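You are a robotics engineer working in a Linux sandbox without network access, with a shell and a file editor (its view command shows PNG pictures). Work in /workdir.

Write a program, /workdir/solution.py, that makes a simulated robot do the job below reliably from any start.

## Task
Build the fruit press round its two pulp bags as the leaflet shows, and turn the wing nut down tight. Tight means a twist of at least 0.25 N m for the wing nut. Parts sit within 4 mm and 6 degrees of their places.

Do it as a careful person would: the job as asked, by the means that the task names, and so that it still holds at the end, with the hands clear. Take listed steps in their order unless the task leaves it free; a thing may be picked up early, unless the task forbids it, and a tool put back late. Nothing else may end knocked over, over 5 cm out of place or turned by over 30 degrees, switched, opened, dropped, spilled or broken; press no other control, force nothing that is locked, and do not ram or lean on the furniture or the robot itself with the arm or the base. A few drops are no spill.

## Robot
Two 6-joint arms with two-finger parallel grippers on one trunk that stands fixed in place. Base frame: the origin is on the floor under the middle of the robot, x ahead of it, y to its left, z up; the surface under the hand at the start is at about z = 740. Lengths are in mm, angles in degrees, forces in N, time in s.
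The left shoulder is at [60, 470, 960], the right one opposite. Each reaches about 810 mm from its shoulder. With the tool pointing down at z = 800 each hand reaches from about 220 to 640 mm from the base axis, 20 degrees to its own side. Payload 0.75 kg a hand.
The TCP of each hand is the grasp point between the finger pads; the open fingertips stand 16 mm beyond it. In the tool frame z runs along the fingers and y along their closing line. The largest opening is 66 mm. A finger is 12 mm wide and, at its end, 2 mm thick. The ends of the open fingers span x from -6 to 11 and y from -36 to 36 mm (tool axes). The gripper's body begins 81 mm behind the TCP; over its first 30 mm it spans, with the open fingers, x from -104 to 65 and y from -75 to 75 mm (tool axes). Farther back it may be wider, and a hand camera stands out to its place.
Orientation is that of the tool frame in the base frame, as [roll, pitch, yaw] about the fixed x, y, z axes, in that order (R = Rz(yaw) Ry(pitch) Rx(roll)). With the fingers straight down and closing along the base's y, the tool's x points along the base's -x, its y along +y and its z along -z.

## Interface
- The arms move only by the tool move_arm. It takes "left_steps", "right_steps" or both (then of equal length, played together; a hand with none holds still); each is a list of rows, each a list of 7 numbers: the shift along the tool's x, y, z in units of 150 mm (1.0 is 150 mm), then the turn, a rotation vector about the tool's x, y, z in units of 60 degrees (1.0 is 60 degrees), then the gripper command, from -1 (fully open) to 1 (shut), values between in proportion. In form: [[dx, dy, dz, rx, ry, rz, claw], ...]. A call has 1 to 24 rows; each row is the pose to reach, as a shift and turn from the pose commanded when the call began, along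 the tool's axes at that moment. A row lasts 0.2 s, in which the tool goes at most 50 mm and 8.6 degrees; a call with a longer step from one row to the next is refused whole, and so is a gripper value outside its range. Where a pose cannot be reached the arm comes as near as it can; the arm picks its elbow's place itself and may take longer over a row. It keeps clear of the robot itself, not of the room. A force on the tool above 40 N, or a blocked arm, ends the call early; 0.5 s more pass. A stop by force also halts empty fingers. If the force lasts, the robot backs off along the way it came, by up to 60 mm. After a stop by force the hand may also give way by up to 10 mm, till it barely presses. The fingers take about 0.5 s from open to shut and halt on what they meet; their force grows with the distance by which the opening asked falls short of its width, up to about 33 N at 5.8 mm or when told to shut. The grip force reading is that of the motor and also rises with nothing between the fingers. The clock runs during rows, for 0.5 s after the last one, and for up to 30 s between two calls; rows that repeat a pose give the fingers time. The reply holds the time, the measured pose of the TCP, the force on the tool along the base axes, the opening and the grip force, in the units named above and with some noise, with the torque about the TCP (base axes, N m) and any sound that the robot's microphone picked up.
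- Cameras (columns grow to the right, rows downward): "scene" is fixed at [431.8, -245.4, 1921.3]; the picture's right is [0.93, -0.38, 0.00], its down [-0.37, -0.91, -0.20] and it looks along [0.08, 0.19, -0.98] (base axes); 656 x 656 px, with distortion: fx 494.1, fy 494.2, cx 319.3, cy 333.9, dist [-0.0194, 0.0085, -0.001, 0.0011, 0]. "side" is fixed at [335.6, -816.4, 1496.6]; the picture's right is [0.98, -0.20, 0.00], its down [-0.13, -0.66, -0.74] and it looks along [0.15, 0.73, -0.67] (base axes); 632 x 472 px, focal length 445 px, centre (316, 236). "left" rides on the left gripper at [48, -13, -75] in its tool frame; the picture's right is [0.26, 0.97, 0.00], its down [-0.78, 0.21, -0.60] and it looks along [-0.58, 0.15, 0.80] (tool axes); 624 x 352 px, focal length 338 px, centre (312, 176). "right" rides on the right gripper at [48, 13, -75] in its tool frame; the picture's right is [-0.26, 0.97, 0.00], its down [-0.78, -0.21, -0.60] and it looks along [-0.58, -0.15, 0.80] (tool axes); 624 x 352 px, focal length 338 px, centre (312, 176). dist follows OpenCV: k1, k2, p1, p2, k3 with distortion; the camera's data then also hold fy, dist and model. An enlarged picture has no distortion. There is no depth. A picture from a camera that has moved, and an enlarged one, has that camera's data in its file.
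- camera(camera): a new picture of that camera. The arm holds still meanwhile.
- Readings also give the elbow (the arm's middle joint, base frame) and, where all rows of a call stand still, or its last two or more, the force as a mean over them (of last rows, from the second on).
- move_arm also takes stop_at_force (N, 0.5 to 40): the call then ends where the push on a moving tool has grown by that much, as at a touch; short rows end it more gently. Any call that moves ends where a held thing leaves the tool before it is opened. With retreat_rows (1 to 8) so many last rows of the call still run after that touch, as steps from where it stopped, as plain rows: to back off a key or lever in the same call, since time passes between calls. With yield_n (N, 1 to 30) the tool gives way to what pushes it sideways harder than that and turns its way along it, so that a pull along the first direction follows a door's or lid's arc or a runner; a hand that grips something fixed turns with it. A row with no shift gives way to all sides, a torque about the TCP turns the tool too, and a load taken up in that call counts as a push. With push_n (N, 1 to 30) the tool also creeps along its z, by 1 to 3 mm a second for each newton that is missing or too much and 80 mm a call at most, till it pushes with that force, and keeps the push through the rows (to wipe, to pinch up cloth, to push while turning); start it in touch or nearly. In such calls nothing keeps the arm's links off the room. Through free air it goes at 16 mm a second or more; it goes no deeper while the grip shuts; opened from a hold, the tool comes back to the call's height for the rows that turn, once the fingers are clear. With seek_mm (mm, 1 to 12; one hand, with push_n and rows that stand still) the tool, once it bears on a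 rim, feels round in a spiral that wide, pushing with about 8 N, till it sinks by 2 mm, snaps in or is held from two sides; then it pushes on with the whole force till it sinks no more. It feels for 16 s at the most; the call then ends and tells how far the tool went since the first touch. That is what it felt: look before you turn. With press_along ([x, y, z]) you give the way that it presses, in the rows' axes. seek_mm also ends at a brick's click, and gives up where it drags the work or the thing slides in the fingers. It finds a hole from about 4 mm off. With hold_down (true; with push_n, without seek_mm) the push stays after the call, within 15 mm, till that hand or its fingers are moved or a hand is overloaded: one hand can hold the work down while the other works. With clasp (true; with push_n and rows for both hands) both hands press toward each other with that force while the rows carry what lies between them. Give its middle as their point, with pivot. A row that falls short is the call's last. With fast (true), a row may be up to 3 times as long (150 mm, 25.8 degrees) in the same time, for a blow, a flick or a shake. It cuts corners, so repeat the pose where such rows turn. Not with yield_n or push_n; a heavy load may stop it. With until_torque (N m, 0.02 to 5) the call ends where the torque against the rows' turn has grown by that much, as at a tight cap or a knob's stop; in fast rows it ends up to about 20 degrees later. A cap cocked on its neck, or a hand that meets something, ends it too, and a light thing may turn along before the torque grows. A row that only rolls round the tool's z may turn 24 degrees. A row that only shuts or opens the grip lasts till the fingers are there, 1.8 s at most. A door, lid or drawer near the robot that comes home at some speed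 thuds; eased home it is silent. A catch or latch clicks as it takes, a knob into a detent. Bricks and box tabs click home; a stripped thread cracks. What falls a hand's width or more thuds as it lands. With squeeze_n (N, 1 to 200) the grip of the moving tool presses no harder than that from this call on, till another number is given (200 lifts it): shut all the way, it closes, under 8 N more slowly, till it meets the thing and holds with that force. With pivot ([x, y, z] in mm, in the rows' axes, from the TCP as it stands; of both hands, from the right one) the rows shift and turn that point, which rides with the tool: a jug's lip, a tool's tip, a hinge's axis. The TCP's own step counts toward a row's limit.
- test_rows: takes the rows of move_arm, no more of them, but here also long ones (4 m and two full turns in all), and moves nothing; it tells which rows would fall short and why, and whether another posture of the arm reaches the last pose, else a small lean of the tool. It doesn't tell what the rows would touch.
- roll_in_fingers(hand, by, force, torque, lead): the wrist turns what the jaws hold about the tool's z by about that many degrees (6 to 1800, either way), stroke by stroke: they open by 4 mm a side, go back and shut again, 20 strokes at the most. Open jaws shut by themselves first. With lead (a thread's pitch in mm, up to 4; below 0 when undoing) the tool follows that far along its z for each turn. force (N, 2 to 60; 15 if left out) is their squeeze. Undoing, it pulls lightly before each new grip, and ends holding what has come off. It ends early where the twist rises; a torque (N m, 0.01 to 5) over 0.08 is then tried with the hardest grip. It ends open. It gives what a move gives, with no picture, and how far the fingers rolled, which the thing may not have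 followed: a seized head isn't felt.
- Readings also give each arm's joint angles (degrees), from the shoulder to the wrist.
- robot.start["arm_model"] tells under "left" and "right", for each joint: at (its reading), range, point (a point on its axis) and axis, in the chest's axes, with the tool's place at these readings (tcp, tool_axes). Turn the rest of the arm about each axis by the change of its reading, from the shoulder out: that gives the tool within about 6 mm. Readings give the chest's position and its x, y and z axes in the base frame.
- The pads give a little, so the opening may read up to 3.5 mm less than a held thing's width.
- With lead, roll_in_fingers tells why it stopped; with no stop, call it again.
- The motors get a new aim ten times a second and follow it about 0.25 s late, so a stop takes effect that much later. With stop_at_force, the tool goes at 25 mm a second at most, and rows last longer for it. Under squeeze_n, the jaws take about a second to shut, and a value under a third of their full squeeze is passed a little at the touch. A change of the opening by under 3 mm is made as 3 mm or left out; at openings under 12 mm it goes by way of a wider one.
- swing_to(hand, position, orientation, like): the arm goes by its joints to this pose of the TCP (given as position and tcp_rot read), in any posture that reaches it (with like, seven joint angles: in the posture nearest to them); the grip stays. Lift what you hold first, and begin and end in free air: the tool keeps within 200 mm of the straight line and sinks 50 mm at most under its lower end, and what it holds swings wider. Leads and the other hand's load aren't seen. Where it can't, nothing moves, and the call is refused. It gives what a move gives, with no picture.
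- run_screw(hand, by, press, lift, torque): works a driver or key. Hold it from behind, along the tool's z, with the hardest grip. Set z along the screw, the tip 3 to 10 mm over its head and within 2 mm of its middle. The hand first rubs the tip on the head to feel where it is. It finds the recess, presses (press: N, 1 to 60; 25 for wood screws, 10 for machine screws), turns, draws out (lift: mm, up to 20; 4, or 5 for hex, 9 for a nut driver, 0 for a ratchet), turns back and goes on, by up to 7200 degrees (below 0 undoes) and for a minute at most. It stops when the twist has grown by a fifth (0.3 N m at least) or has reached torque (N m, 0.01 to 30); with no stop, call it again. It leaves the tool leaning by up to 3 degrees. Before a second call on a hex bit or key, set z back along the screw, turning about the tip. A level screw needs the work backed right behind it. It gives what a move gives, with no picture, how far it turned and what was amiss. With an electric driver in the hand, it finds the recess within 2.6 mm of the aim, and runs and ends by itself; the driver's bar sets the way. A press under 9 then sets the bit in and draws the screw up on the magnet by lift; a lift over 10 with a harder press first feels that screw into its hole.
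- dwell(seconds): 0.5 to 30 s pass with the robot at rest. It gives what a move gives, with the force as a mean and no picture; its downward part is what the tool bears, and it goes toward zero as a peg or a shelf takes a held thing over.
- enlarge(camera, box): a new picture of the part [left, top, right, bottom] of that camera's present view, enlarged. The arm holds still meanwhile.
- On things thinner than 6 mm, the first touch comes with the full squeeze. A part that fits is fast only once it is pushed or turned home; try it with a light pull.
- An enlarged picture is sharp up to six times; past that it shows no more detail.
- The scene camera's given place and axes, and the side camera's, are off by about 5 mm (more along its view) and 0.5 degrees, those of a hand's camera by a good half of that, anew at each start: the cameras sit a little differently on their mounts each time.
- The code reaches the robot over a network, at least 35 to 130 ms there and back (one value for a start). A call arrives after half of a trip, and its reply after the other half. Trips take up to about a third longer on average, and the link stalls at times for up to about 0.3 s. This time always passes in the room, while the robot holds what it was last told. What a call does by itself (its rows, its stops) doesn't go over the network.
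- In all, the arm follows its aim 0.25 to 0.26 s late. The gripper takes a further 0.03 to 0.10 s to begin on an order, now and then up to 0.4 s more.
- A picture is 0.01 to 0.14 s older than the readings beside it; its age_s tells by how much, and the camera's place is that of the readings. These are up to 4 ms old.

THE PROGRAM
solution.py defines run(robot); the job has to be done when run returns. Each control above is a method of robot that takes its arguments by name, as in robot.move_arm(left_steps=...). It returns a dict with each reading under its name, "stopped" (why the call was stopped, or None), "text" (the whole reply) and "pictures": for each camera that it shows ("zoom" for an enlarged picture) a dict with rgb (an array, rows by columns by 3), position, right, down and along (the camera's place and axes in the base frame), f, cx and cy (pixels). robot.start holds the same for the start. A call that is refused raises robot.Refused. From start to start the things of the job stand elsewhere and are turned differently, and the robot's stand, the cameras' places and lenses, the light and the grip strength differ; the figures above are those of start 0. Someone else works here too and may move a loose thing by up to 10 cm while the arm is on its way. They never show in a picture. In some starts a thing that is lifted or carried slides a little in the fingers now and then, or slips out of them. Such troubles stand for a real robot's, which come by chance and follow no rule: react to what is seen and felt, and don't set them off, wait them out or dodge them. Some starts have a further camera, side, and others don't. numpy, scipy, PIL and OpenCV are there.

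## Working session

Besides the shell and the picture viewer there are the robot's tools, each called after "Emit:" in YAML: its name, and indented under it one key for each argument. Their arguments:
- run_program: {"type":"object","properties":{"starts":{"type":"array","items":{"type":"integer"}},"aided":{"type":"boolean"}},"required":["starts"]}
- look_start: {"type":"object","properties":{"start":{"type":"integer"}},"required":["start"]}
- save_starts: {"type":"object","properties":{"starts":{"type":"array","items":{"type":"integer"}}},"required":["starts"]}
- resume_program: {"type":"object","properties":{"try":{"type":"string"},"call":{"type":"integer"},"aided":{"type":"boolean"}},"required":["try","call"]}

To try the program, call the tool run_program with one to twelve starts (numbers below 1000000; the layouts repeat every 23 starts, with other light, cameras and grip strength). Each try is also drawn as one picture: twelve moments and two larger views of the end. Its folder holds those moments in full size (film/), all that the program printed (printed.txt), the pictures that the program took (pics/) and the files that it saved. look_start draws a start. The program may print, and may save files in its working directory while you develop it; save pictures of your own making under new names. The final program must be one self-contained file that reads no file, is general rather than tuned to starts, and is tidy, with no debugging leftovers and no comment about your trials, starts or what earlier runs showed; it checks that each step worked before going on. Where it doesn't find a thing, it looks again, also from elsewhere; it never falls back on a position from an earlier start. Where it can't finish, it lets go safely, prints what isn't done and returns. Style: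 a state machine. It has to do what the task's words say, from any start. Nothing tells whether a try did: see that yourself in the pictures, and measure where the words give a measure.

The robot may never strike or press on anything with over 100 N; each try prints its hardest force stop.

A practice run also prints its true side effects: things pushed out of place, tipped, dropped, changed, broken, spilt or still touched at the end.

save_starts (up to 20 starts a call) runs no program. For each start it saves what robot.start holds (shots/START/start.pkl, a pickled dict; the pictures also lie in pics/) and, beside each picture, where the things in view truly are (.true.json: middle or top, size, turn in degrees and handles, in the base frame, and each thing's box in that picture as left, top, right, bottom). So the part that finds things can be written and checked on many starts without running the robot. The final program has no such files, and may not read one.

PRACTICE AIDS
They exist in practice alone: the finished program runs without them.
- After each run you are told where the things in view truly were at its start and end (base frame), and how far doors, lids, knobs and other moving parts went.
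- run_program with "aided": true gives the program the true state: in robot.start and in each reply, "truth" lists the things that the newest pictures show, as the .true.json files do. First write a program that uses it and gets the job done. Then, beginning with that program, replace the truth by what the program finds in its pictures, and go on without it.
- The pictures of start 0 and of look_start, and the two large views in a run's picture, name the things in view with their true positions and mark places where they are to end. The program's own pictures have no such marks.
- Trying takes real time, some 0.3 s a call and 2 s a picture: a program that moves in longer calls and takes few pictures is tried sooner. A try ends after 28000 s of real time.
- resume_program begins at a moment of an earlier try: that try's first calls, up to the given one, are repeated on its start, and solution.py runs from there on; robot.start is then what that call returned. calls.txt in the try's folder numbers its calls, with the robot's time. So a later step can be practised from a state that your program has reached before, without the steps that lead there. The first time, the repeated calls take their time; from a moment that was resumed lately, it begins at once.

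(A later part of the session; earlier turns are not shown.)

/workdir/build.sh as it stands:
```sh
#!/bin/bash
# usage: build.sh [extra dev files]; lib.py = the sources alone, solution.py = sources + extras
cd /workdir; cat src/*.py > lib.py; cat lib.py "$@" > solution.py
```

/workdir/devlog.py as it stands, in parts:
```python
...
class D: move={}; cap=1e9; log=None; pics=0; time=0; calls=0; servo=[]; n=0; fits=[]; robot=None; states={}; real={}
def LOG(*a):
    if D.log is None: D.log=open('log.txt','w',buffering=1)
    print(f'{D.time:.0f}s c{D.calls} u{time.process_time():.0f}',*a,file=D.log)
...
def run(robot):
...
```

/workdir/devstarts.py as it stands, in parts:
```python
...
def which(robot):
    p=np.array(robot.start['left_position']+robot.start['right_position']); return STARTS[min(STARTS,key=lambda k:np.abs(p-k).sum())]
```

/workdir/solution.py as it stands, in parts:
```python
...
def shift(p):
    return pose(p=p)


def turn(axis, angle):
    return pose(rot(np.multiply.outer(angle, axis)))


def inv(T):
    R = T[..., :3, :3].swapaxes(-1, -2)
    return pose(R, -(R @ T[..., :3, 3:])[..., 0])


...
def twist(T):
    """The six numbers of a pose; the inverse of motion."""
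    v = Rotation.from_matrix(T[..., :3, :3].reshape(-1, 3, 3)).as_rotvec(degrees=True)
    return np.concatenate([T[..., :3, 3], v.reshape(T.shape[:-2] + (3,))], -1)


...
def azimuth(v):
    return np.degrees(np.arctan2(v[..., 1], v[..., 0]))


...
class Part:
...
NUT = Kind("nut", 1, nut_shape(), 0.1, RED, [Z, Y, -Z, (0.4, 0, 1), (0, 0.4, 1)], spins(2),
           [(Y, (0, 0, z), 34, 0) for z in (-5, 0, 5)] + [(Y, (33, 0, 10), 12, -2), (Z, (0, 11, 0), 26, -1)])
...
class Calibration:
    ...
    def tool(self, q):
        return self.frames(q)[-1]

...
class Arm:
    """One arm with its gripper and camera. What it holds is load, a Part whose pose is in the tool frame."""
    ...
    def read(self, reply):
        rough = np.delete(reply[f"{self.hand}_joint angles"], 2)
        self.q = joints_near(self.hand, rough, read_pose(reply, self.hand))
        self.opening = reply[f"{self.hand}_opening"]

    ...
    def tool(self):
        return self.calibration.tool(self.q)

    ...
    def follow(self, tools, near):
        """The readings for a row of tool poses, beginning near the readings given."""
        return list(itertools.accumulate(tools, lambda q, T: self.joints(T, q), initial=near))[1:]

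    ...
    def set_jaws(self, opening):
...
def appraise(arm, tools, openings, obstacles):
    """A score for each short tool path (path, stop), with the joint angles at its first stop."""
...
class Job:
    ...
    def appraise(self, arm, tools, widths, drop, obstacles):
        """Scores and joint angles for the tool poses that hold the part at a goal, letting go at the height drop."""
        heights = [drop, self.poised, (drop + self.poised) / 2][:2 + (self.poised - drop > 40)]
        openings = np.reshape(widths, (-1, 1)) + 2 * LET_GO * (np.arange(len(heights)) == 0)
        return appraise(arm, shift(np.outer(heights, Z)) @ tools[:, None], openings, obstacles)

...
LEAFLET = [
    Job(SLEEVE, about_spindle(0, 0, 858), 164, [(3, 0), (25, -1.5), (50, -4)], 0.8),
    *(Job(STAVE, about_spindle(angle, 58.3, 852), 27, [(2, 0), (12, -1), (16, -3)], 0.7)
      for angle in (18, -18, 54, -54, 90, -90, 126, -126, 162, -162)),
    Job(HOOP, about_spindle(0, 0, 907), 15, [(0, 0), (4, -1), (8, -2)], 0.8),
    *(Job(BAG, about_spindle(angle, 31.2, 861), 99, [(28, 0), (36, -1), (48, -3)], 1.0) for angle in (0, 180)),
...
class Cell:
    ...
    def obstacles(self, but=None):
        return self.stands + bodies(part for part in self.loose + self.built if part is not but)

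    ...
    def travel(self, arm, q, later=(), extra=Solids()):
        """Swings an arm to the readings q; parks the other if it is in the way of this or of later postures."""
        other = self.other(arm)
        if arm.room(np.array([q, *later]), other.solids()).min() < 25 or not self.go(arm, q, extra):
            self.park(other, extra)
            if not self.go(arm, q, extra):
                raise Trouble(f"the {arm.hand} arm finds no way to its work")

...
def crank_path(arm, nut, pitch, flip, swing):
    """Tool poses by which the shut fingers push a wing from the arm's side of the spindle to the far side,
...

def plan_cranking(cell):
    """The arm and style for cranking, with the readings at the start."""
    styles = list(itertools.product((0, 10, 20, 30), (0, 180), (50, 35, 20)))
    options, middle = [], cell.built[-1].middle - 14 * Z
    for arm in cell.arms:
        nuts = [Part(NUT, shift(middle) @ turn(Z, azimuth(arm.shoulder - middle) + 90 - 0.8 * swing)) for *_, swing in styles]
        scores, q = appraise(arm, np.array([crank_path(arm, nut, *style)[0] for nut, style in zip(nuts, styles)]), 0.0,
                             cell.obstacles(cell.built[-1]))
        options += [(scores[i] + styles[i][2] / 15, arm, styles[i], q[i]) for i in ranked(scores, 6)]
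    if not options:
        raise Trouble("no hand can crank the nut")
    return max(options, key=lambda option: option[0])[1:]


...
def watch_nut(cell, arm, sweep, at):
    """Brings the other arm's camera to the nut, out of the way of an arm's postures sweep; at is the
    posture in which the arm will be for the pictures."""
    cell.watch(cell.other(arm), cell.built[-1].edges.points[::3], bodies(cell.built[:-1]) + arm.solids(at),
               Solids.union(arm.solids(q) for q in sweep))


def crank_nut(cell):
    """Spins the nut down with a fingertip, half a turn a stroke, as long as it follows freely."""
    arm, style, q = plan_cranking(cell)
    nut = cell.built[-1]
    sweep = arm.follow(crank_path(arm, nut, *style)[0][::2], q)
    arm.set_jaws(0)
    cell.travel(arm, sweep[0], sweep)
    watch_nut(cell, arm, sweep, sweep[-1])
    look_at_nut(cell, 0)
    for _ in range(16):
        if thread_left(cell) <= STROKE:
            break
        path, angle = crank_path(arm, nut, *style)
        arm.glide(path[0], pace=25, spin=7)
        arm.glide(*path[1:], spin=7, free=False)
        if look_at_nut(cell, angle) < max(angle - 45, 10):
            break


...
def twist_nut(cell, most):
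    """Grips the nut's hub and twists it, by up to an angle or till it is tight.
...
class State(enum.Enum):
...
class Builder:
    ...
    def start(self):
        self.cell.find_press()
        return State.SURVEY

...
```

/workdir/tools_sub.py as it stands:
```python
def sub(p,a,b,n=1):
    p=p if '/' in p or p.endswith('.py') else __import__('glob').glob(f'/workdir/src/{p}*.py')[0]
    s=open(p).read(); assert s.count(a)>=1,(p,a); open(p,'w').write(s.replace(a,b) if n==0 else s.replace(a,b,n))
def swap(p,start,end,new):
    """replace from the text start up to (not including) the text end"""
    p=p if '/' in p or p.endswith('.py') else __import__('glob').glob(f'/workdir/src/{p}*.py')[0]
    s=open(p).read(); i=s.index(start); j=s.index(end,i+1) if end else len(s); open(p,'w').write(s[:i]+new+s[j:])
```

```bash
cd /workdir; tail -22 tmp/mock1/log.txt | cut -c1-200; grep -c . tmp/mock0/log.txt; grep -h "TWIST\|CRANK " tmp/mock{0,4,15}/log.txt | cut -c1-150; grep -h swing_to tmp/mock0/log.txt | wc -l;  grep -h " NUDGE\|LAY_DOWN" tmp/mock{0,1,4,15}/log.txt | cut -c1-200
```

```text
1040s c967 u85   glide r 4mm miss [ 0. -0. -0.] F [0 0 0] open 34
1041s c968 u85   glide r* 10mm miss [ 0. -0. -0.] F [0 0 0] open 34
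1042s c972 u85   jaws r 40 -> 40.0 force 0
1044s c973 u85   glide r 70mm miss [ 0. -0. -0.] F [0 0 0] open 40.0
1044s c973 u85 CHECK nut 
1044s c976 u85 CRANK [] 
1044s c976 u85 CRANK left (10, 180, 35) [ 57.  39.  69.  86. -45. -75.]
1045s c977 u85   jaws l 0 -> 0.0 force 0
1049s c978 u85   swing r [  0 -60 122   0 112   0] 1 err [ 0.  0. -0. -0.  0.  0.]
1055s c980 u86   swing l [  36   23   93  150   18 -153] 1 err [-0. -0. -0. -0. -0.  0.]
1056s c981 u86   jaws r 66 -> 66.0 force 0
1064s c983 u86   swing r [  60   28   84 -109   45  -76] 1 err [-0.  0.  0. -0.  0.  0.]
1065s c984 u86   glide r 3mm miss [ 0. -0. -0.] F [0 0 0] open 66.0
1065s c987 u86 NUT asked 0 went 0 z 987.20 yaw 60 gap 10.85
1065s c988 u86   glide l 0mm miss [-0.  0. -0.] F [0 0 0] open 0.0
1070s c989 u86   glide l* 48mm miss [-0. -0. -0.] F [0 0 0] open 0.0
1070s c991 u86 NUT asked 74 went 74 z 986.83 yaw -14 gap 10.48
1070s c991 u86 PRINT CRANK: a pose is out of the left arm's reach
1070s c991 u86 FINISH [] 
1075s c992 u86   swing l [  0 -60 122   0 112   0] 1 err [-0.  0. -0.  0.  0. -0.]
1082s c994 u86   swing r [  0 -60 122   0 112   0] 1 err [ 0. -0.  0. -0. -0.  0.]
1082s c994 u86 PRINT Not done: tighten the wing nut
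710
884s c853 u43 CRANK [] 
884s c853 u43 CRANK right (10, 180, 50) [ 28.  32.  82. -81. -47.  67.]
1005s c926 u45 TWIST right dir [ 1.  -0.  -0.2] x [-0.2 -0.  -1. ] q [ 38.  30.  95. -44. -32.  36.] angle 73.8676807815119
1028s c943 u45 TWISTED hand 74 nut 74 resisted False
1028s c943 u45 CRANK [] 
1028s c943 u45 TWIST left dir [ 1.  -0.  -0.2] x [-0.2 -0.  -1. ] q [ 59.  40.  76.  78. -45. -63.] angle 73.8676807815119
1069s c966 u46 TWISTED hand 74 nut 74 resisted False
1069s c966 u46 CRANK [] 
1069s c966 u46 TWIST right dir [-1.   0.2 -0.2] x [ 0.2 -0.  -1. ] q [ 30.  37.  82. -78. -50.  60.] angle 100.0
1110s c990 u47 TWISTED hand 100 nut 100 resisted False
1110s c990 u47 CRANK [] 
1110s c990 u47 TWIST left dir [-0.8 -0.2 -0.6] x [ 0.6  0.1 -0.8] q [ 60.  55.  32. -51.  71.  71.] angle 100.0
1152s c1013 u48 TWISTED hand 100 nut 2 resisted False
963s c886 u112 CRANK [] 
963s c886 u112 CRANK right (10, 180, 50) [ 28.  29.  87. -80. -48.  64.]
1090s c962 u115 TWIST right dir [ 1.   0.  -0.2] x [-0.2 -0.  -1. ] q [ 38.  27. 100. -42. -34.  33.] angle 73.8676807815119
1114s c980 u115 TWISTED hand 74 nut 74 resisted False
1114s c980 u115 CRANK [] 
1114s c980 u115 TWIST left dir [ 1.  -0.  -0.2] x [-0.2 -0.  -1. ] q [ 62.  40.  76.  80. -48. -64.] angle 73.8676807815119
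1155s c1003 u116 TWISTED hand 74 nut 74 resisted False
1155s c1003 u116 CRANK [] 
1155s c1003 u116 TWIST right dir [-1.   0.  -0.2] x [ 0.2  0.  -1. ] q [ 28.  40.  76. -88. -63.  66.] angle 100.0
1197s c1027 u117 TWISTED hand 100 nut 43 resisted False
1197s c1027 u117 CRANK [] 
1197s c1027 u117 TWIST right dir [-1.  -0.2 -0.2] x [ 0.2  0.  -1. ] q [ 37.  27. 100. -44. -34.  34.] angle 73.8676807815119
1227s c1044 u117 TWISTED hand 74 nut 0 resisted False
993s c947 u161 CRANK [] 
993s c947 u161 CRANK right (10, 180, 50) [ 28.  33.  80. -82. -46.  68.]
1123s c1024 u164 TWIST right dir [-1.  -0.  -0.2] x [ 0.2  0.  -1. ] q [ 38.  31.  93. -45. -31.  36.] angle 73.8676807815119
1146s c1041 u164 TWISTED hand 74 nut 74 resisted False
1146s c1041 u164 CRANK [] 
1146s c1041 u165 TWIST left dir [-1.  -0.  -0.2] x [ 0.2  0.  -1. ] q [ 59.  39.  77.  77. -45. -62.] angle 73.8676807815119
1186s c1064 u165 TWISTED hand 74 nut 74 resisted False
1186s c1064 u165 CRANK [] 
1186s c1064 u166 TWIST right dir [ 1.  -0.  -0.2] x [-0.2 -0.  -1. ] q [ 28.  45.  67. -90. -62.  70.] angle 73.8676807815119
1226s c1087 u166 TWISTED hand 74 nut 12 resisted False
1226s c1087 u166 CRANK [] 
1226s c1087 u167 TWIST right dir [ 0.6 -0.  -0.8] x [-0.8  0.  -0.6] q [ 37.  43.  46.  30.  63. -50.] angle 73.8676807815119
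1258s c1106 u167 TWISTED hand 74 nut 0 resisted False
32
455s c443 u35 NUDGE stave nudge stave[111. 296. 757.] left tip[114. 259. 769.] dir[0.57, -0.14, -0.81] bearing[ -0.  -0. -24.] stroke[69. 50.  0.] to[156. 335. 757.] score -7.0
512s c490 u43 NUDGE stave nudge stave[110. 144. 757.] left tip[126. 192. 769.] dir[0.53, -0.26, -0.81] bearing[ -0.  -0. -24.] stroke[  0. 120.   0.] to[121. 261. 757.] score -14.5
536s c502 u52 NUDGE stave nudge stave[121. 261. 757.] left tip[133. 299. 769.] dir[0.47, -0.35, -0.81] bearing[ -0.  -0. -24.] stroke[-37. 114.   0.] to[101. 374. 757.] score 3.6
673s c634 u69 NUDGE bag nudge bag[ -30. -477.  762.] right tip[ -70. -447.  757.] dir[0.31, -0.5, -0.81] bearing[ 5. -5.  0.] stroke[ 24. -49.  -0.] to[  -0. -516.  762.] score 6.1
716s c662 u72 LAY_DOWN bag 
622s c583 u96 NUDGE bag nudge bag[ 174. -315.  763.] right tip[ 127. -334.  755.] dir[0.45, 0.59, -0.67] bearing[7. 1. 0.] stroke[29. -6. -0.] to[ 200. -314.  763.] score -7.2
657s c606 u100 LAY_DOWN bag 
145s c144 u95 LAY_DOWN stave 
444s c440 u128 NUDGE stave nudge stave[ 20. 131. 757.] left tip[-33. 124. 769.] dir[-0.09, -0.19, -0.98] bearing[ -0.  -0. -24.] stroke[-120.    0.    0.] to[-100.  126.  757.] score 14.1
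500s c488 u138 NUDGE stave nudge stave[131. 180. 752.] left tip[135. 190. 764.] dir[0.4, -0.43, -0.81] bearing[ -0.  -0. -24.] stroke[  0. 120.   0.] to[131. 300. 752.] score -8.4
```

```bash
cd /workdir; cat > tmp/e2.py <<'EOF'
from tools_sub import *
sub('75','    """The arm and style for cranking, with the readings at the start."""','    """The arm and style for cranking, with the readings at the end of a stroke."""')
sub('75','np.array([crank_path(arm, nut, *style)[0] for nut, style in zip(nuts, styles)]), 0.0,','np.array([crank_path(arm, nut, *style)[0][::-1] for nut, style in zip(nuts, styles)]), 0.0,')
sub('75','azimuth(arm.shoulder - middle) + 90 - 0.8 * swing))','azimuth(arm.shoulder - middle) + 94 - 0.8 * swing))')
sub('75','''    sweep = arm.follow(crank_path(arm, nut, *style)[0][::2], q)
    arm.set_jaws(0)
    cell.travel(arm, sweep[0], sweep)
    watch_nut(cell, arm, sweep, sweep[-1])
''','''    longest = crank_path(arm, blade(arm, nut.middle, style[2]), *style)[0]
    sweep = arm.follow(longest[::-2], q)
    arm.set_jaws(0)
    cell.travel(arm, sweep[0], sweep)
    watch_nut(cell, arm, sweep, sweep[0])
''')
sub('75','''        nuts = [Part(NUT, shift(middle) @ turn(Z, azimuth(arm.shoulder - middle) + 94 - 0.8 * swing)) for *_, swing in styles]
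        scores, q = appraise(arm, np.array([crank_path(arm, nut, *style)[0][::-1] for nut, style in zip(nuts, styles)]), 0.0,
                             cell.obstacles(cell.built[-1]))
''','''        paths = np.array([longest_stroke(arm, middle, style)[::-1] for style in styles])
        scores, q = appraise(arm, paths, 0.0, cell.obstacles(cell.built[-1]))
''')
sub('75','''    longest = crank_path(arm, blade(arm, nut.middle, style[2]), *style)[0]
    sweep = arm.follow(longest[::-2], q)
''','''    sweep = arm.follow(longest_stroke(arm, nut.middle, style)[::-2], q)
''')
sub('75','def plan_cranking(cell):','''def longest_stroke(arm, middle, style):
    return crank_path(arm, Part(NUT, shift(middle) @ turn(Z, azimuth(arm.shoulder - middle) + 94 - 0.8 * style[2])), *style)[0]


def plan_cranking(cell):''')
EOF
PYTHONPATH=. python tmp/e2.py; cat > tmp/m_exp.py <<'EOF'
def main(b):
    try: s=which(b.cell.robot)
    except Exception: s=None
    LOG('start',s); L=LEAFLET; D.cap=1500
    b.jobs={25:L[-1:],29:L[12:],30:L[12:],39:L[12:]}.get(s,L[:])
    if s in (25,29,30,39):
        tighten=b.tighten
        def stepped():
            glide=Arm.glide
            def g(arm,*tools,**k):
                if 'until_torque' not in k: return glide(arm,*tools,**k)
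                c=b.cell.built[-1].middle; T0=arm.tool
                for a in [0,0.01,*np.arange(1.5,28,1.5)]:
                    glide(arm,shift(c)@turn(Z,-a)@shift(-c)@T0,free=False)
                    F=np.array(D.move[arm.hand+'_contact_force']); M=np.array(D.move[arm.hand+'_moment']); R=arm.calibration.base[:3,:3]
                    LOG(f'STEP {a:.1f} hand {-twist(arm.tool@inv(T0))[5]:.1f} Mz {M[2]:.2f} about nut {M[2]+np.cross(arm.tool[:3,3]-c,R@F)[2]/1000:.2f} F',F)
            Arm.glide=g
            try: twist_nut(b.cell,40)
            finally: Arm.glide=glide
        def t():
            if s==25 and not b.twists: stepped()
            st=tighten()
            if st is State.FINISH and s in (25,29): stepped(); stepped()
            return st
        b.tighten=t
    b.run()
EOF
grep -n "def which" -A4 devstarts.py | cut -c1-300; ./build.sh; ./py mock.py 1 5 | cut -c1-600; ./build.sh devlog.py devstarts.py tmp/m_exp.py; python -c "import ast;ast.parse(open('solution.py').read())"
```

```text
2:def which(robot):
3-    p=np.array(robot.start['left_position']+robot.start['right_position']); return STARTS[min(STARTS,key=lambda k:np.abs(p-k).sum())]
1: sim 1234s pics 435 calls 1094 cpu 84 | The press is built and the wing nut is tight.
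5: sim 1246s pics 428 calls 1074 cpu 68 | The press is built and the wing nut is tight.
```

```bash
cd /workdir; sed -i 's/return STARTS\[min(STARTS,key=lambda k:np.abs(p-k).sum())\]/k=min(STARTS,key=lambda k:np.abs(p-k).sum()); return STARTS[k] if np.abs(p-k).sum()<4 else None/' devstarts.py; ./build.sh devlog.py devstarts.py tmp/m_exp.py; tail -c 300 devstarts.py
```

```text
111,1005):36,(316,158,1051,333,-114,1005):37,(338,102,1004,320,-148,1006):38,(327,134,1036,321,-145,1005):39}
def which(robot):
    p=np.array(robot.start['left_position']+robot.start['right_position']); k=min(STARTS,key=lambda k:np.abs(p-k).sum()); return STARTS[k] if np.abs(p-k).sum()<4 else None
```

Emit:
run_program:
  starts: [25,29,30,39,24,34,35,37,38,46,49,50]

```text
start 25: the program ran to its end; ended at 510 s after 373 calls; force stops 0; side effects: none; picture: runs/019_start25/film.png
truly, at the start (base frame, mm): spindle sleeve middle [355.0, -175.0, 792.0], turned -90.0 degrees; stave middle [625.0, 398.0, 757.0], turned -146.0 degrees; stave middle [507.0, 401.0, 812.0], turned -157.0 degrees; stave middle [594.0, 446.0, 752.0], turned 90.0 degrees; stave middle [508.0, 113.0, 757.0], turned 168.0 degrees; stave middle [363.0, 22.0, 757.0], turned 168.0 degrees; stave middle [718.0, 302.0, 745.0], turned -109.0 degrees; stave middle [351.0, 327.0, 757.0], turned -47.0 degrees; stave middle [694.0, 188.0, 745.0], turned 119.0 degrees; stave middle [585.0, 328.0, 801.0], turned 180.0 degrees; stave middle [430.0, 378.0, 757.0], turned -106.0 degrees; top hoop middle [387.0, 208.0, 761.0], turned -160.0 degrees; pulp bag middle [648.0, -275.0, 793.0], turned 31.0 degrees; half-round board middle [458.0, -199.0, 763.0], turned 41.0 degrees; press block middle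 [322.0, -213.0, 764.0], turned -173.0 degrees; pulp bag middle [335.0, -281.0, 795.0], turned 161.0 degrees
truly, at the end (base frame, mm): spindle sleeve middle [355.0, -175.0, 792.0], turned -90.0 degrees; stave middle [625.0, 398.0, 757.0], turned -146.0 degrees; stave middle [507.0, 401.0, 812.0], turned -157.0 degrees; stave middle [594.0, 446.0, 752.0], turned 90.0 degrees; stave middle [508.0, 113.0, 757.0], turned 176.0 degrees; stave middle [363.0, 22.0, 757.0], turned 176.0 degrees; stave middle [718.0, 302.0, 745.0], turned -109.0 degrees; stave middle [351.0, 327.0, 757.0], turned -50.0 degrees; stave middle [694.0, 188.0, 745.0], turned 119.0 degrees; stave middle [584.0, 327.0, 801.0], turned 180.0 degrees; stave middle [430.0, 378.0, 757.0], turned -110.0 degrees; top hoop middle [387.0, 208.0, 761.0], turned -160.0 degrees; pulp bag middle [649.0, -275.0, 793.0], turned 31.0 degrees; half-round board middle [458.0, -199.0, 763.0], turned 41.0 degrees; press block middle [322.0, -213.0, 764.0], turned -173.0 degrees; pulp bag middle [335.0, -281.0, 795.0], turned 161.0 degrees
The press is built and the wing nut is tight.
time 510 calls 373 pics 115 cpu 40

start 29: the program ran to its end; ended at 1015 s after 724 calls; force stops 0; side effects: none; picture: runs/019_start29/film.png
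truly, at the start (base frame, mm): spindle sleeve middle [355.0, -175.0, 792.0], turned -90.0 degrees; stave middle [397.0, 127.0, 812.0], turned -51.0 degrees; stave middle [455.0, 110.0, 757.0], turned 170.0 degrees; stave middle [516.0, 403.0, 757.0], turned -109.0 degrees; stave middle [496.0, 234.0, 812.0], turned 24.0 degrees; stave middle [340.0, 22.0, 757.0], turned 37.0 degrees; stave middle [626.0, 111.0, 812.0], turned 85.0 degrees; stave middle [513.0, 180.0, 812.0], turned 90.0 degrees; stave middle [315.0, 106.0, 757.0], turned -14.0 degrees; stave middle [454.0, 379.0, 757.0], turned -130.0 degrees; stave middle [714.0, 390.0, 745.0], turned -47.0 degrees; top hoop middle [395.0, 230.0, 761.0], turned -90.0 degrees; pulp bag middle [595.0, -215.0, 795.0], turned -90.0 degrees; half-round board middle [510.0, -215.0, 763.0], turned -90.0 degrees; press block middle [367.0, -235.0, 764.0], turned -11.0 degrees; pulp bag middle [607.0, -378.0, 795.0], turned 49.0 degrees
truly, at the end (base frame, mm): spindle sleeve middle [355.0, -175.0, 792.0], turned -90.0 degrees; stave middle [397.0, 127.0, 812.0], turned -51.0 degrees; stave middle [455.0, 110.0, 757.0], turned -175.0 degrees; stave middle [515.0, 404.0, 757.0], turned -107.0 degrees; stave middle [496.0, 234.0, 812.0], turned 24.0 degrees; stave middle [340.0, 22.0, 757.0], turned 17.0 degrees; stave middle [626.0, 112.0, 812.0], turned 85.0 degrees; stave middle [513.0, 177.0, 812.0], turned 90.0 degrees; stave middle [315.0, 106.0, 757.0], turned -16.0 degrees; stave middle [453.0, 379.0, 757.0], turned -121.0 degrees; stave middle [714.0, 390.0, 745.0], turned -47.0 degrees; top hoop middle [395.0, 230.0, 761.0], turned -90.0 degrees; pulp bag middle [471.0, -22.0, 861.0], turned -107.0 degrees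; half-round board middle [510.0, 0.0, 915.0], turned -19.0 degrees; press block middle [521.0, -35.0, 938.0], turned -108.0 degrees; pulp bag middle [530.0, -41.0, 861.0], turned 76.0 degrees
The press is built and the wing nut is tight.
time 1015 calls 722 pics 249 cpu 69

start 30: the program ran to its end; ended at 318 s after 234 calls; force stops 0; side effects: none; picture: runs/019_start30/film.png
truly, at the start (base frame, mm): spindle sleeve middle [355.0, -175.0, 792.0], turned -90.0 degrees; stave middle [619.0, 362.0, 764.0], turned 87.0 degrees; stave middle [525.0, 284.0, 812.0], turned -90.0 degrees; stave middle [489.0, 110.0, 757.0], turned 173.0 degrees; stave middle [459.0, 398.0, 757.0], turned -103.0 degrees; stave middle [356.0, 64.0, 757.0], turned 173.0 degrees; stave middle [598.0, 118.0, 757.0], turned 179.0 degrees; stave middle [389.0, 113.0, 757.0], turned 173.0 degrees; stave middle [700.0, 326.0, 745.0], turned -37.0 degrees; stave middle [654.0, 421.0, 754.0], turned 0.0 degrees; stave middle [639.0, 259.0, 756.0], turned 0.0 degrees; top hoop middle [393.0, 258.0, 761.0], turned 72.0 degrees; pulp bag middle [619.0, -228.0, 795.0], turned -160.0 degrees; half-round board middle [497.0, -230.0, 763.0], turned -119.0 degrees; press block middle [430.0, -215.0, 764.0], turned -90.0 degrees; pulp bag middle [695.0, -369.0, 760.0], turned 105.0 degrees
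truly, at the end (base frame, mm): spindle sleeve middle [355.0, -175.0, 792.0], turned -90.0 degrees; stave middle [619.0, 362.0, 764.0], turned 87.0 degrees; stave middle [525.0, 284.0, 812.0], turned -90.0 degrees; stave middle [489.0, 110.0, 757.0], turned 176.0 degrees; stave middle [459.0, 398.0, 757.0], turned -103.0 degrees; stave middle [356.0, 64.0, 757.0], turned 176.0 degrees; stave middle [598.0, 118.0, 757.0], turned -180.0 degrees; stave middle [389.0, 113.0, 757.0], turned 176.0 degrees; stave middle [700.0, 326.0, 745.0], turned -29.0 degrees; stave middle [654.0, 421.0, 754.0], turned 0.0 degrees; stave middle [639.0, 259.0, 756.0], turned 0.0 degrees; top hoop middle [393.0, 258.0, 761.0], turned 72.0 degrees; pulp bag middle [551.0, -21.0, 861.0], turned -90.0 degrees; half-round board middle [497.0, -230.0, 763.0], turned -119.0 degrees; press block middle [430.0, -215.0, 764.0], turned -90.0 degrees; pulp bag middle [745.0, -353.0, 760.0], turned 126.0 degrees
PICK: the right arm stopped: stopped in row 5 (right hand): the held thing left the tool; the commanded pose is now the measured one
PICK: the right hand did not get hold of the bag
n f'nudge {p.part.kind.name}{p.part.middle.round()} {p.arm.hand} tip{apply(p.tool,FINGERTIP[None])[0].round()} dir{p.tool[:3,2].round(2).tolist()} bearing{p.bearing.round()} stroke{p.stroke.round()} to{p.outcome[:3,3].round()} score {p.score:.1f}'
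                                                                                                                                                                                                                                                                          ^^^^^^^^^^^^^
TypeError: unsupported format string passed to numpy.ndarray.__format__

time 318 calls 234 pics 95 cpu 63

start 39: the program ran to its end; ended at 388 s after 273 calls; force stops 0; side effects: none; picture: runs/019_start39/film.png
truly, at the start (base frame, mm): spindle sleeve middle [355.0, -175.0, 792.0], turned -90.0 degrees; stave middle [433.0, 329.0, 757.0], turned 170.0 degrees; stave middle [704.0, 229.0, 745.0], turned -167.0 degrees; stave middle [362.0, -12.0, 757.0], turned 169.0 degrees; stave middle [728.0, 350.0, 745.0], turned 23.0 degrees; stave middle [371.0, 71.0, 757.0], turned 170.0 degrees; stave middle [704.0, 180.0, 745.0], turned -175.0 degrees; stave middle [477.0, 125.0, 757.0], turned 170.0 degrees; stave middle [472.0, 389.0, 757.0], turned -140.0 degrees; stave middle [584.0, 363.0, 757.0], turned 174.0 degrees; stave middle [330.0, 24.0, 757.0], turned 7.0 degrees; top hoop middle [356.0, 209.0, 761.0], turned 102.0 degrees; pulp bag middle [606.0, -232.0, 795.0], turned -167.0 degrees; half-round board middle [510.0, -215.0, 763.0], turned -90.0 degrees; press block middle [545.0, -380.0, 764.0], turned -47.0 degrees; pulp bag middle [686.0, -291.0, 760.0], turned -45.0 degrees
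truly, at the end (base frame, mm): spindle sleeve middle [355.0, -175.0, 792.0], turned -90.0 degrees; stave middle [433.0, 329.0, 757.0], turned 173.0 degrees; stave middle [704.0, 229.0, 745.0], turned -167.0 degrees; stave middle [362.0, -12.0, 757.0], turned 172.0 degrees; stave middle [728.0, 350.0, 745.0], turned 23.0 degrees; stave middle [371.0, 71.0, 757.0], turned 173.0 degrees; stave middle [704.0, 180.0, 745.0], turned -175.0 degrees; stave middle [477.0, 125.0, 757.0], turned 173.0 degrees; stave middle [472.0, 389.0, 757.0], turned -138.0 degrees; stave middle [584.0, 363.0, 757.0], turned 176.0 degrees; stave middle [330.0, 24.0, 757.0], turned 6.0 degrees; top hoop middle [356.0, 209.0, 761.0], turned 102.0 degrees; pulp bag middle [551.0, -18.0, 861.0], turned -88.0 degrees; half-round board middle [510.0, -215.0, 763.0], turned -90.0 degrees; press block middle [545.0, -380.0, 764.0], turned -47.0 degrees; pulp bag middle [785.0, -289.0, 760.0], turned 2.0 degrees
PICK: the right arm stopped: stopped in row 5 (right hand): the held thing left the tool; the commanded pose is now the measured one
PICK: the bag is not where it was
n f'nudge {p.part.kind.name}{p.part.middle.round()} {p.arm.hand} tip{apply(p.tool,FINGERTIP[None])[0].round()} dir{p.tool[:3,2].round(2).tolist()} bearing{p.bearing.round()} stroke{p.stroke.round()} to{p.outcome[:3,3].round()} score {p.score:.1f}'
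                                                                                                                                                                                                                                                                          ^^^^^^^^^^^^^
TypeError: unsupported format string passed to numpy.ndarray.__format__

time 388 calls 273 pics 110 cpu 64

start 24: the program ran to its end; ended at 769 s after 621 calls; force stops 0; side effects: none; picture: runs/019_start24/film.png
truly, at the start (base frame, mm): spindle sleeve middle [405.0, -125.0, 792.0], turned -90.0 degrees; stave middle [633.0, 531.0, 745.0], turned -12.0 degrees; stave middle [419.0, 357.0, 812.0], turned -45.0 degrees; stave middle [637.0, 383.0, 802.0], turned 0.0 degrees; stave middle [381.0, 76.0, 757.0], turned 46.0 degrees; stave middle [490.0, 400.0, 767.0], turned -177.0 degrees; stave middle [681.0, 326.0, 757.0], turned 178.0 degrees; stave middle [679.0, 174.0, 757.0], turned -166.0 degrees; stave middle [379.0, 348.0, 757.0], turned -21.0 degrees; stave middle [585.0, 431.0, 757.0], turned 174.0 degrees; stave middle [496.0, 429.0, 757.0], turned 2.0 degrees; top hoop middle [444.0, 234.0, 761.0], turned -179.0 degrees; pulp bag middle [677.0, -175.0, 795.0], turned 139.0 degrees; half-round board middle [560.0, -165.0, 763.0], turned -90.0 degrees; press block middle [694.0, -264.0, 762.0], turned -159.0 degrees; pulp bag middle [540.0, -446.0, 760.0], turned -134.0 degrees
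truly, at the end (base frame, mm): spindle sleeve middle [569.0, 30.0, 858.0], turned 179.0 degrees; stave middle [536.0, -17.0, 852.0], turned -126.0 degrees; stave middle [625.0, 48.0, 852.0], turned -162.0 degrees; stave middle [604.0, -17.0, 852.0], turned 126.0 degrees; stave middle [604.0, 77.0, 852.0], turned 54.0 degrees; stave middle [625.0, 12.0, 852.0], turned 162.0 degrees; stave middle [692.0, 333.0, 753.0], turned -180.0 degrees; stave middle [679.0, 174.0, 757.0], turned -167.0 degrees; stave middle [570.0, -28.0, 852.0], turned -90.0 degrees; stave middle [536.0, 77.0, 852.0], turned -54.0 degrees; stave middle [570.0, 88.0, 852.0], turned -90.0 degrees; top hoop middle [444.0, 234.0, 761.0], turned -179.0 degrees; pulp bag middle [677.0, -175.0, 795.0], turned 139.0 degrees; half-round board middle [560.0, -165.0, 763.0], turned -90.0 degrees; press block middle [694.0, -264.0, 762.0], turned -159.0 degrees; pulp bag middle [540.0, -446.0, 760.0], turned -133.0 degrees
HAND_OVER: the right hand did not get hold of the stave
PICK: the stave is not where it was
n f'nudge {p.part.kind.name}{p.part.middle.round()} {p.arm.hand} tip{apply(p.tool,FINGERTIP[None])[0].round()} dir{p.tool[:3,2].round(2).tolist()} bearing{p.bearing.round()} stroke{p.stroke.round()} to{p.outcome[:3,3].round()} score {p.score:.1f}'
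                                                                                                                                                                                                                                                                          ^^^^^^^^^^^^^
TypeError: unsupported format string passed to numpy.ndarray.__format__

time 769 calls 618 pics 234 cpu 97

start 34: the program ran to its end; ended at 1481 s after 1138 calls; force stops 1, the hardest at 40 N; side effects: none; picture: runs/019_start34/film.png
truly, at the start (base frame, mm): spindle sleeve middle [355.0, -175.0, 792.0], turned -90.0 degrees; stave middle [611.0, 269.0, 812.0], turned -81.0 degrees; stave middle [369.0, 340.0, 757.0], turned 171.0 degrees; stave middle [359.0, -17.0, 757.0], turned 167.0 degrees; stave middle [420.0, 118.0, 757.0], turned 171.0 degrees; stave middle [521.0, 356.0, 812.0], turned 19.0 degrees; stave middle [432.0, 345.0, 812.0], turned 114.0 degrees; stave middle [658.0, 330.0, 765.0], turned -180.0 degrees; stave middle [558.0, 356.0, 767.0], turned 180.0 degrees; stave middle [627.0, 384.0, 759.0], turned -180.0 degrees; stave middle [486.0, 405.0, 757.0], turned -100.0 degrees; top hoop middle [395.0, 230.0, 761.0], turned -90.0 degrees; pulp bag middle [553.0, -204.0, 795.0], turned 122.0 degrees; half-round board middle [516.0, -463.0, 760.0], turned -8.0 degrees; press block middle [408.0, -177.0, 764.0], turned -66.0 degrees; pulp bag middle [587.0, -352.0, 795.0], turned -87.0 degrees
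truly, at the end (base frame, mm): spindle sleeve middle [517.0, -20.0, 858.0], turned -148.0 degrees; stave middle [572.0, -41.0, 852.0], turned -21.0 degrees; stave middle [486.0, 29.0, 852.0], turned -57.0 degrees; stave middle [461.0, -35.0, 852.0], turned 15.0 degrees; stave middle [514.0, -78.0, 852.0], turned 87.0 degrees; stave middle [573.0, -5.0, 852.0], turned 14.0 degrees; stave middle [554.0, 25.0, 852.0], turned 51.0 degrees; stave middle [481.0, -65.0, 852.0], turned 51.0 degrees; stave middle [549.0, -69.0, 852.0], turned 122.0 degrees; stave middle [463.0, 1.0, 852.0], turned -21.0 degrees; stave middle [520.0, 38.0, 852.0], turned -93.0 degrees; top hoop middle [518.0, -21.0, 905.0], turned 85.0 degrees; pulp bag middle [546.0, -22.0, 861.0], turned 86.0 degrees; half-round board middle [520.0, 10.0, 915.0], turned -4.0 degrees; press block middle [496.0, -18.0, 938.0], turned -95.0 degrees; pulp bag middle [488.0, -15.0, 861.0], turned 86.0 degrees
TIGHTEN: the left arm stopped: stopped in row 3 (left hand): the force on the tool passed its limit at 40 N (the readings are from after the stop); the commanded pose is now the measured one
RECOVER: the left arm stopped: stopped in row 7 (left hand): the arm was blocked; the commanded pose is now the measured one
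RECOVER: the left arm stopped: stopped in row 7 (left hand): the arm was blocked; the commanded pose is now the measured one
RECOVER: the left arm stopped: stopped in row 4 (left hand): the held thing left the tool; the commanded pose is now the measured one
The press is built and the wing nut is tight.
time 1481 calls 1136 pics 440 cpu 129

start 35: the program ran to its end; ended at 1500 s after 1210 calls; force stops 0; side effects: press bag0 is still touched; press bag0 does not stay where it was left; picture: runs/019_start35/film.png
truly, at the start (base frame, mm): spindle sleeve middle [355.0, -175.0, 792.0], turned -90.0 degrees; stave middle [421.0, 158.0, 757.0], turned 172.0 degrees; stave middle [617.0, 132.0, 812.0], turned 102.0 degrees; stave middle [333.0, 87.0, 757.0], turned -86.0 degrees; stave middle [552.0, 408.0, 812.0], turned 173.0 degrees; stave middle [529.0, 163.0, 781.0], turned 163.0 degrees; stave middle [587.0, 406.0, 812.0], turned 171.0 degrees; stave middle [480.0, 303.0, 767.0], turned 77.0 degrees; stave middle [477.0, 335.0, 757.0], turned 80.0 degrees; stave middle [543.0, 361.0, 812.0], turned 137.0 degrees; stave middle [364.0, -28.0, 757.0], turned -104.0 degrees; top hoop middle [350.0, 301.0, 761.0], turned 23.0 degrees; pulp bag middle [604.0, -351.0, 795.0], turned 8.0 degrees; half-round board middle [510.0, -215.0, 763.0], turned -90.0 degrees; press block middle [344.0, -380.0, 764.0], turned 1.0 degrees; pulp bag middle [410.0, -308.0, 795.0], turned 4.0 degrees
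truly, at the end (base frame, mm): spindle sleeve middle [520.0, -20.0, 858.0], turned 110.0 degrees; stave middle [465.0, -2.0, 852.0], turned -18.0 degrees; stave middle [576.0, -2.0, 852.0], turned 18.0 degrees; stave middle [487.0, -67.0, 852.0], turned 54.0 degrees; stave middle [555.0, -67.0, 852.0], turned -54.0 degrees; stave middle [575.0, -38.0, 852.0], turned 162.0 degrees; stave middle [520.0, 38.0, 852.0], turned -91.0 degrees; stave middle [521.0, -79.0, 852.0], turned 90.0 degrees; stave middle [486.0, 27.0, 852.0], turned -54.0 degrees; stave middle [555.0, 27.0, 852.0], turned 54.0 degrees; stave middle [465.0, -38.0, 852.0], turned -162.0 degrees; top hoop middle [521.0, -20.0, 906.0], turned -98.0 degrees; pulp bag middle [549.0, -22.0, 963.0], turned 90.0 degrees; half-round board middle [510.0, -215.0, 763.0], turned -90.0 degrees; press block middle [344.0, -380.0, 764.0], turned 1.0 degrees; pulp bag middle [552.0, -22.0, 861.0], turned -98.0 degrees
PUT: the stave has moved in the hand
PICK: the left arm stopped: stopped in row 6 (left hand): the held thing left the tool; the commanded pose is now the measured one
CHECK: the bag does not sit right
PUT: the bag does not go into its place
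PUT: the bag does not go into its place
PUT: the bag does not go into its place
PUT: the bag does not go into its place
cut off
time 1500 calls 1207 pics 437 cpu 133

start 37: the program ran to its end; ended at 1504 s after 1199 calls; force stops 0; side effects: press lid1 is still touched; picture: runs/019_start37/film.png
truly, at the start (base frame, mm): spindle sleeve middle [355.0, -75.0, 792.0], turned -90.0 degrees; stave middle [560.0, 543.0, 753.0], turned -90.0 degrees; stave middle [332.0, 288.0, 757.0], turned 5.0 degrees; stave middle [427.0, 344.0, 764.0], turned 132.0 degrees; stave middle [721.0, 348.0, 745.0], turned 86.0 degrees; stave middle [363.0, 21.0, 757.0], turned 167.0 degrees; stave middle [462.0, 330.0, 757.0], turned -44.0 degrees; stave middle [654.0, 428.0, 745.0], turned -151.0 degrees; stave middle [475.0, 260.0, 771.0], turned -152.0 degrees; stave middle [634.0, 229.0, 757.0], turned 177.0 degrees; stave middle [340.0, 202.0, 757.0], turned 27.0 degrees; top hoop middle [337.0, 396.0, 761.0], turned -9.0 degrees; pulp bag middle [629.0, -164.0, 795.0], turned 146.0 degrees; half-round board middle [510.0, -115.0, 763.0], turned -90.0 degrees; press block middle [402.0, -204.0, 764.0], turned 168.0 degrees; pulp bag middle [631.0, -291.0, 795.0], turned -17.0 degrees
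truly, at the end (base frame, mm): spindle sleeve middle [521.0, 80.0, 858.0], turned -107.0 degrees; stave middle [576.0, 62.0, 852.0], turned 162.0 degrees; stave middle [520.0, 138.0, 852.0], turned -91.0 degrees; stave middle [486.0, 127.0, 852.0], turned 126.0 degrees; stave middle [465.0, 98.0, 852.0], turned -17.0 degrees; stave middle [554.0, 127.0, 852.0], turned 55.0 degrees; stave middle [486.0, 33.0, 852.0], turned -126.0 degrees; stave middle [465.0, 62.0, 852.0], turned 19.0 degrees; stave middle [576.0, 98.0, 852.0], turned -162.0 degrees; stave middle [520.0, 21.0, 852.0], turned 90.0 degrees; stave middle [554.0, 32.0, 852.0], turned -54.0 degrees; top hoop middle [521.0, 81.0, 905.0], turned 78.0 degrees; pulp bag middle [489.0, 78.0, 861.0], turned -91.0 degrees; half-round board middle [521.0, 109.0, 915.0], turned 0.0 degrees; press block middle [402.0, -204.0, 764.0], turned 168.0 degrees; pulp bag middle [550.0, 76.0, 861.0], turned 90.0 degrees
PICK: a pose is out of the left arm's reach
PUT: the hoop does not go into its place
PUT: the hoop does not go into its place
PUT: the hoop does not go into its place
cut off
time 1504 calls 1198 pics 460 cpu 134

start 38: the program ran to its end; ended at 890 s after 724 calls; force stops 0; side effects: none; picture: runs/019_start38/film.png
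truly, at the start (base frame, mm): spindle sleeve middle [355.0, -175.0, 792.0], turned -90.0 degrees; stave middle [530.0, 332.0, 781.0], turned -78.0 degrees; stave middle [456.0, 430.0, 759.0], turned 143.0 degrees; stave middle [706.0, 341.0, 745.0], turned -136.0 degrees; stave middle [540.0, 111.0, 757.0], turned 172.0 degrees; stave middle [482.0, 208.0, 767.0], turned -13.0 degrees; stave middle [476.0, 230.0, 757.0], turned 165.0 degrees; stave middle [651.0, 160.0, 751.0], turned 177.0 degrees; stave middle [450.0, 340.0, 757.0], turned -42.0 degrees; stave middle [512.0, 491.0, 745.0], turned 171.0 degrees; stave middle [622.0, 212.0, 812.0], turned -56.0 degrees; top hoop middle [344.0, 222.0, 761.0], turned -105.0 degrees; pulp bag middle [446.0, -257.0, 795.0], turned 102.0 degrees; half-round board middle [510.0, -215.0, 763.0], turned -90.0 degrees; press block middle [337.0, -122.0, 764.0], turned 26.0 degrees; pulp bag middle [634.0, -380.0, 795.0], turned -112.0 degrees
truly, at the end (base frame, mm): spindle sleeve middle [520.0, -20.0, 858.0], turned -105.0 degrees; stave middle [554.0, 27.0, 852.0], turned -126.0 degrees; stave middle [575.0, -38.0, 852.0], turned -18.0 degrees; stave middle [486.0, -67.0, 852.0], turned 54.0 degrees; stave middle [465.0, -2.0, 852.0], turned -18.0 degrees; stave middle [520.0, -78.0, 852.0], turned 89.0 degrees; stave middle [486.0, 27.0, 852.0], turned -54.0 degrees; stave middle [641.0, 263.0, 753.0], turned -180.0 degrees; stave middle [520.0, 38.0, 852.0], turned -90.0 degrees; stave middle [554.0, -67.0, 852.0], turned -54.0 degrees; stave middle [575.0, -2.0, 852.0], turned -162.0 degrees; top hoop middle [344.0, 222.0, 761.0], turned -105.0 degrees; pulp bag middle [446.0, -257.0, 795.0], turned 102.0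 degrees; half-round board middle [510.0, -215.0, 763.0], turned -90.0 degrees; press block middle [337.0, -122.0, 764.0], turned 26.0 degrees; pulp bag middle [634.0, -380.0, 795.0], turned -112.0 degrees
HAND_OVER: the right hand did not get hold of the stave
PICK: a pose is out of the left arm's reach
n f'nudge {p.part.kind.name}{p.part.middle.round()} {p.arm.hand} tip{apply(p.tool,FINGERTIP[None])[0].round()} dir{p.tool[:3,2].round(2).tolist()} bearing{p.bearing.round()} stroke{p.stroke.round()} to{p.outcome[:3,3].round()} score {p.score:.1f}'
                                                                                                                                                                                                                                                                          ^^^^^^^^^^^^^
TypeError: unsupported format string passed to numpy.ndarray.__format__

time 890 calls 721 pics 278 cpu 128

start 46: the program ran to its end; ended at 796 s after 670 calls; force stops 0; side effects: press stave0 is still touched; picture: runs/019_start46/film.png
truly, at the start (base frame, mm): spindle sleeve middle [355.0, -175.0, 792.0], turned -90.0 degrees; stave middle [629.0, 164.0, 757.0], turned -179.0 degrees; stave middle [310.0, 35.0, 812.0], turned -79.0 degrees; stave middle [580.0, 480.0, 745.0], turned -64.0 degrees; stave middle [464.0, 298.0, 757.0], turned -128.0 degrees; stave middle [334.0, -96.0, 757.0], turned 175.0 degrees; stave middle [645.0, 406.0, 752.0], turned -169.0 degrees; stave middle [528.0, 158.0, 781.0], turned 128.0 degrees; stave middle [440.0, 332.0, 767.0], turned 64.0 degrees; stave middle [444.0, 386.0, 757.0], turned 144.0 degrees; stave middle [542.0, 394.0, 757.0], turned -85.0 degrees; top hoop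 middle [362.0, 214.0, 761.0], turned 9.0 degrees; pulp bag middle [626.0, -212.0, 795.0], turned 55.0 degrees; half-round board middle [308.0, -404.0, 763.0], turned 39.0 degrees; press block middle [275.0, -220.0, 751.0], turned -74.0 degrees; pulp bag middle [590.0, -428.0, 795.0], turned -102.0 degrees
truly, at the end (base frame, mm): spindle sleeve middle [520.0, -20.0, 858.0], turned 155.0 degrees; stave middle [65.0, 461.0, 1067.0], turned 19.0 degrees; stave middle [575.0, -38.0, 852.0], turned -18.0 degrees; stave middle [486.0, 27.0, 852.0], turned 125.0 degrees; stave middle [486.0, -67.0, 852.0], turned 54.0 degrees; stave middle [554.0, 27.0, 852.0], turned -127.0 degrees; stave middle [465.0, -2.0, 852.0], turned 162.0 degrees; stave middle [575.0, -2.0, 852.0], turned -162.0 degrees; stave middle [554.0, -67.0, 852.0], turned -54.0 degrees; stave middle [520.0, 38.0, 852.0], turned -90.0 degrees; stave middle [520.0, -78.0, 852.0], turned -89.0 degrees; top hoop middle [362.0, 214.0, 761.0], turned 9.0 degrees; pulp bag middle [626.0, -212.0, 795.0], turned 55.0 degrees; half-round board middle [308.0, -404.0, 763.0], turned 39.0 degrees; press block middle [275.0, -220.0, 751.0], turned -74.0 degrees; pulp bag middle [590.0, -428.0, 795.0], turned -102.0 degrees
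HAND_OVER: the stave is not where it was
HAND_OVER: the stave is not where it was
HAND_OVER: the stave is not where it was
LAY_DOWN: the stave cannot be laid down as it is held
LAY_DOWN: the stave cannot be laid down as it is held
LAY_DOWN: the stave cannot be laid down as it is held
LAY_DOWN: the stave cannot be laid down as it is held
LAY_DOWN: the stave cannot be laid down as it is held
LAY_DOWN: the stave cannot be laid down as it is held
LAY_DOWN: the stave cannot be laid down as it is held
LAY_DOWN: the stave cannot be laid down as it is held
LAY_DOWN: the stave cannot be laid down as it is held
FINISH: the stave cannot be laid down as it is held
Not done: fit the stave, fit the hoop, fit the bag, fit the bag, fit the board, fit the board, fit the block, fit the block, fit the plate, fit the nut, tighten the wing nut
time 796 calls 669 pics 260 cpu 67

start 49: the program ran to its end; ended at 877 s after 694 calls; force stops 1, the hardest at 40 N; side effects: none; picture: runs/019_start49/film.png
truly, at the start (base frame, mm): spindle sleeve middle [355.0, -75.0, 792.0], turned -90.0 degrees; stave middle [685.0, 263.0, 751.0], turned -180.0 degrees; stave middle [559.0, 264.0, 781.0], turned 145.0 degrees; stave middle [600.0, 472.0, 757.0], turned 176.0 degrees; stave middle [332.0, 161.0, 757.0], turned -23.0 degrees; stave middle [427.0, 433.0, 757.0], turned 169.0 degrees; stave middle [535.0, 592.0, 745.0], turned 10.0 degrees; stave middle [462.0, 538.0, 753.0], turned 90.0 degrees; stave middle [690.0, 329.0, 751.0], turned 0.0 degrees; stave middle [523.0, 464.0, 812.0], turned -55.0 degrees; stave middle [334.0, 99.0, 757.0], turned -27.0 degrees; top hoop middle [347.0, 305.0, 761.0], turned -31.0 degrees; pulp bag middle [647.0, -117.0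, 793.0], turned 167.0 degrees; half-round board middle [497.0, -101.0, 763.0], turned 103.0 degrees; press block middle [645.0, -240.0, 762.0], turned 8.0 degrees; pulp bag middle [554.0, -287.0, 795.0], turned -91.0 degrees
truly, at the end (base frame, mm): spindle sleeve middle [521.0, 80.0, 858.0], turned 28.0 degrees; stave middle [685.0, 263.0, 751.0], turned -180.0 degrees; stave middle [575.0, 98.0, 852.0], turned 18.0 degrees; stave middle [351.0, 360.0, 776.0], turned -98.0 degrees; stave middle [581.0, 457.0, 775.0], turned -90.0 degrees; stave middle [427.0, 433.0, 757.0], turned -166.0 degrees; stave middle [535.0, 592.0, 745.0], turned 10.0 degrees; stave middle [440.0, 275.0, 757.0], turned -11.0 degrees; stave middle [486.0, 408.0, 762.0], turned -1.0 degrees; stave middle [575.0, 62.0, 852.0], turned -18.0 degrees; stave middle [334.0, 99.0, 757.0], turned -29.0 degrees; top hoop middle [347.0, 305.0, 761.0], turned -31.0 degrees; pulp bag middle [647.0, -117.0, 793.0], turned 167.0 degrees; half-round board middle [497.0, -101.0, 763.0], turned 103.0 degrees; press block middle [646.0, -240.0, 762.0], turned 7.0 degrees; pulp bag middle [554.0, -287.0, 795.0], turned -91.0 degrees
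HAND_OVER: the left arm did not get where it was sent
Not done: fit the stave, fit the stave, fit the stave, fit the stave, fit the stave, fit the stave, fit the stave, fit the stave, fit the hoop, fit the bag, fit the bag, fit the board, fit the board, fit the block, fit the block, fit the plate, fit the nut, tighten the wing nut
time 877 calls 692 pics 276 cpu 75

start 50: the program ran to its end; ended at 1236 s after 943 calls; force stops 0; side effects: none; picture: runs/019_start50/film.png
truly, at the start (base frame, mm): spindle sleeve middle [355.0, -175.0, 792.0], turned -90.0 degrees; stave middle [601.0, 107.0, 757.0], turned -175.0 degrees; stave middle [296.0, 111.0, 752.0], turned 0.0 degrees; stave middle [525.0, 217.0, 812.0], turned -111.0 degrees; stave middle [432.0, 168.0, 757.0], turned 174.0 degrees; stave middle [340.0, 135.0, 757.0], turned 174.0 degrees; stave middle [696.0, 422.0, 745.0], turned -63.0 degrees; stave middle [644.0, 86.0, 800.0], turned 174.0 degrees; stave middle [584.0, 422.0, 755.0], turned 90.0 degrees; stave middle [561.0, 150.0, 812.0], turned -22.0 degrees; stave middle [708.0, 298.0, 745.0], turned 161.0 degrees; top hoop middle [388.0, 308.0, 761.0], turned -124.0 degrees; pulp bag middle [624.0, -213.0, 795.0], turned 114.0 degrees; half-round board middle [325.0, -51.0, 763.0], turned -165.0 degrees; press block middle [322.0, -119.0, 764.0], turned -173.0 degrees; pulp bag middle [696.0, -335.0, 760.0], turned 99.0 degrees
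truly, at the end (base frame, mm): spindle sleeve middle [520.0, -20.0, 858.0], turned -142.0 degrees; stave middle [465.0, -2.0, 852.0], turned -17.0 degrees; stave middle [465.0, -38.0, 852.0], turned 18.0 degrees; stave middle [554.0, 27.0, 852.0], turned -126.0 degrees; stave middle [520.0, 39.0, 852.0], turned -90.0 degrees; stave middle [520.0, -78.0, 852.0], turned 90.0 degrees; stave middle [486.0, 27.0, 852.0], turned -54.0 degrees; stave middle [575.0, -38.0, 852.0], turned 161.0 degrees; stave middle [555.0, -67.0, 852.0], turned 126.0 degrees; stave middle [576.0, -2.0, 852.0], turned 18.0 degrees; stave middle [486.0, -67.0, 852.0], turned 54.0 degrees; top hoop middle [520.0, -20.0, 906.0], turned -11.0 degrees; pulp bag middle [549.0, -15.0, 861.0], turned 91.0 degrees; half-round board middle [325.0, -51.0, 763.0], turned -165.0 degrees; press block middle [322.0, -119.0, 764.0], turned -173.0 degrees; pulp bag middle [696.0, -335.0, 760.0], turned 99.0 degrees
PICK: the left hand did not get hold of the stave
PUT: the left arm stopped: stopped in row 17 (left hand): the held thing left the tool; the commanded pose is now the measured one
CHECK: the bag is not in its place
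PICK: the left hand did not get hold of the bag
CHECK: the bag does not sit right
n f'nudge {p.part.kind.name}{p.part.middle.round()} {p.arm.hand} tip{apply(p.tool,FINGERTIP[None])[0].round()} dir{p.tool[:3,2].round(2).tolist()} bearing{p.bearing.round()} stroke{p.stroke.round()} to{p.outcome[:3,3].round()} score {p.score:.1f}'
                                                                                                                                                                                                                                                                          ^^^^^^^^^^^^^
TypeError: unsupported format string passed to numpy.ndarray.__format__

time 1236 calls 941 pics 353 cpu 170
```

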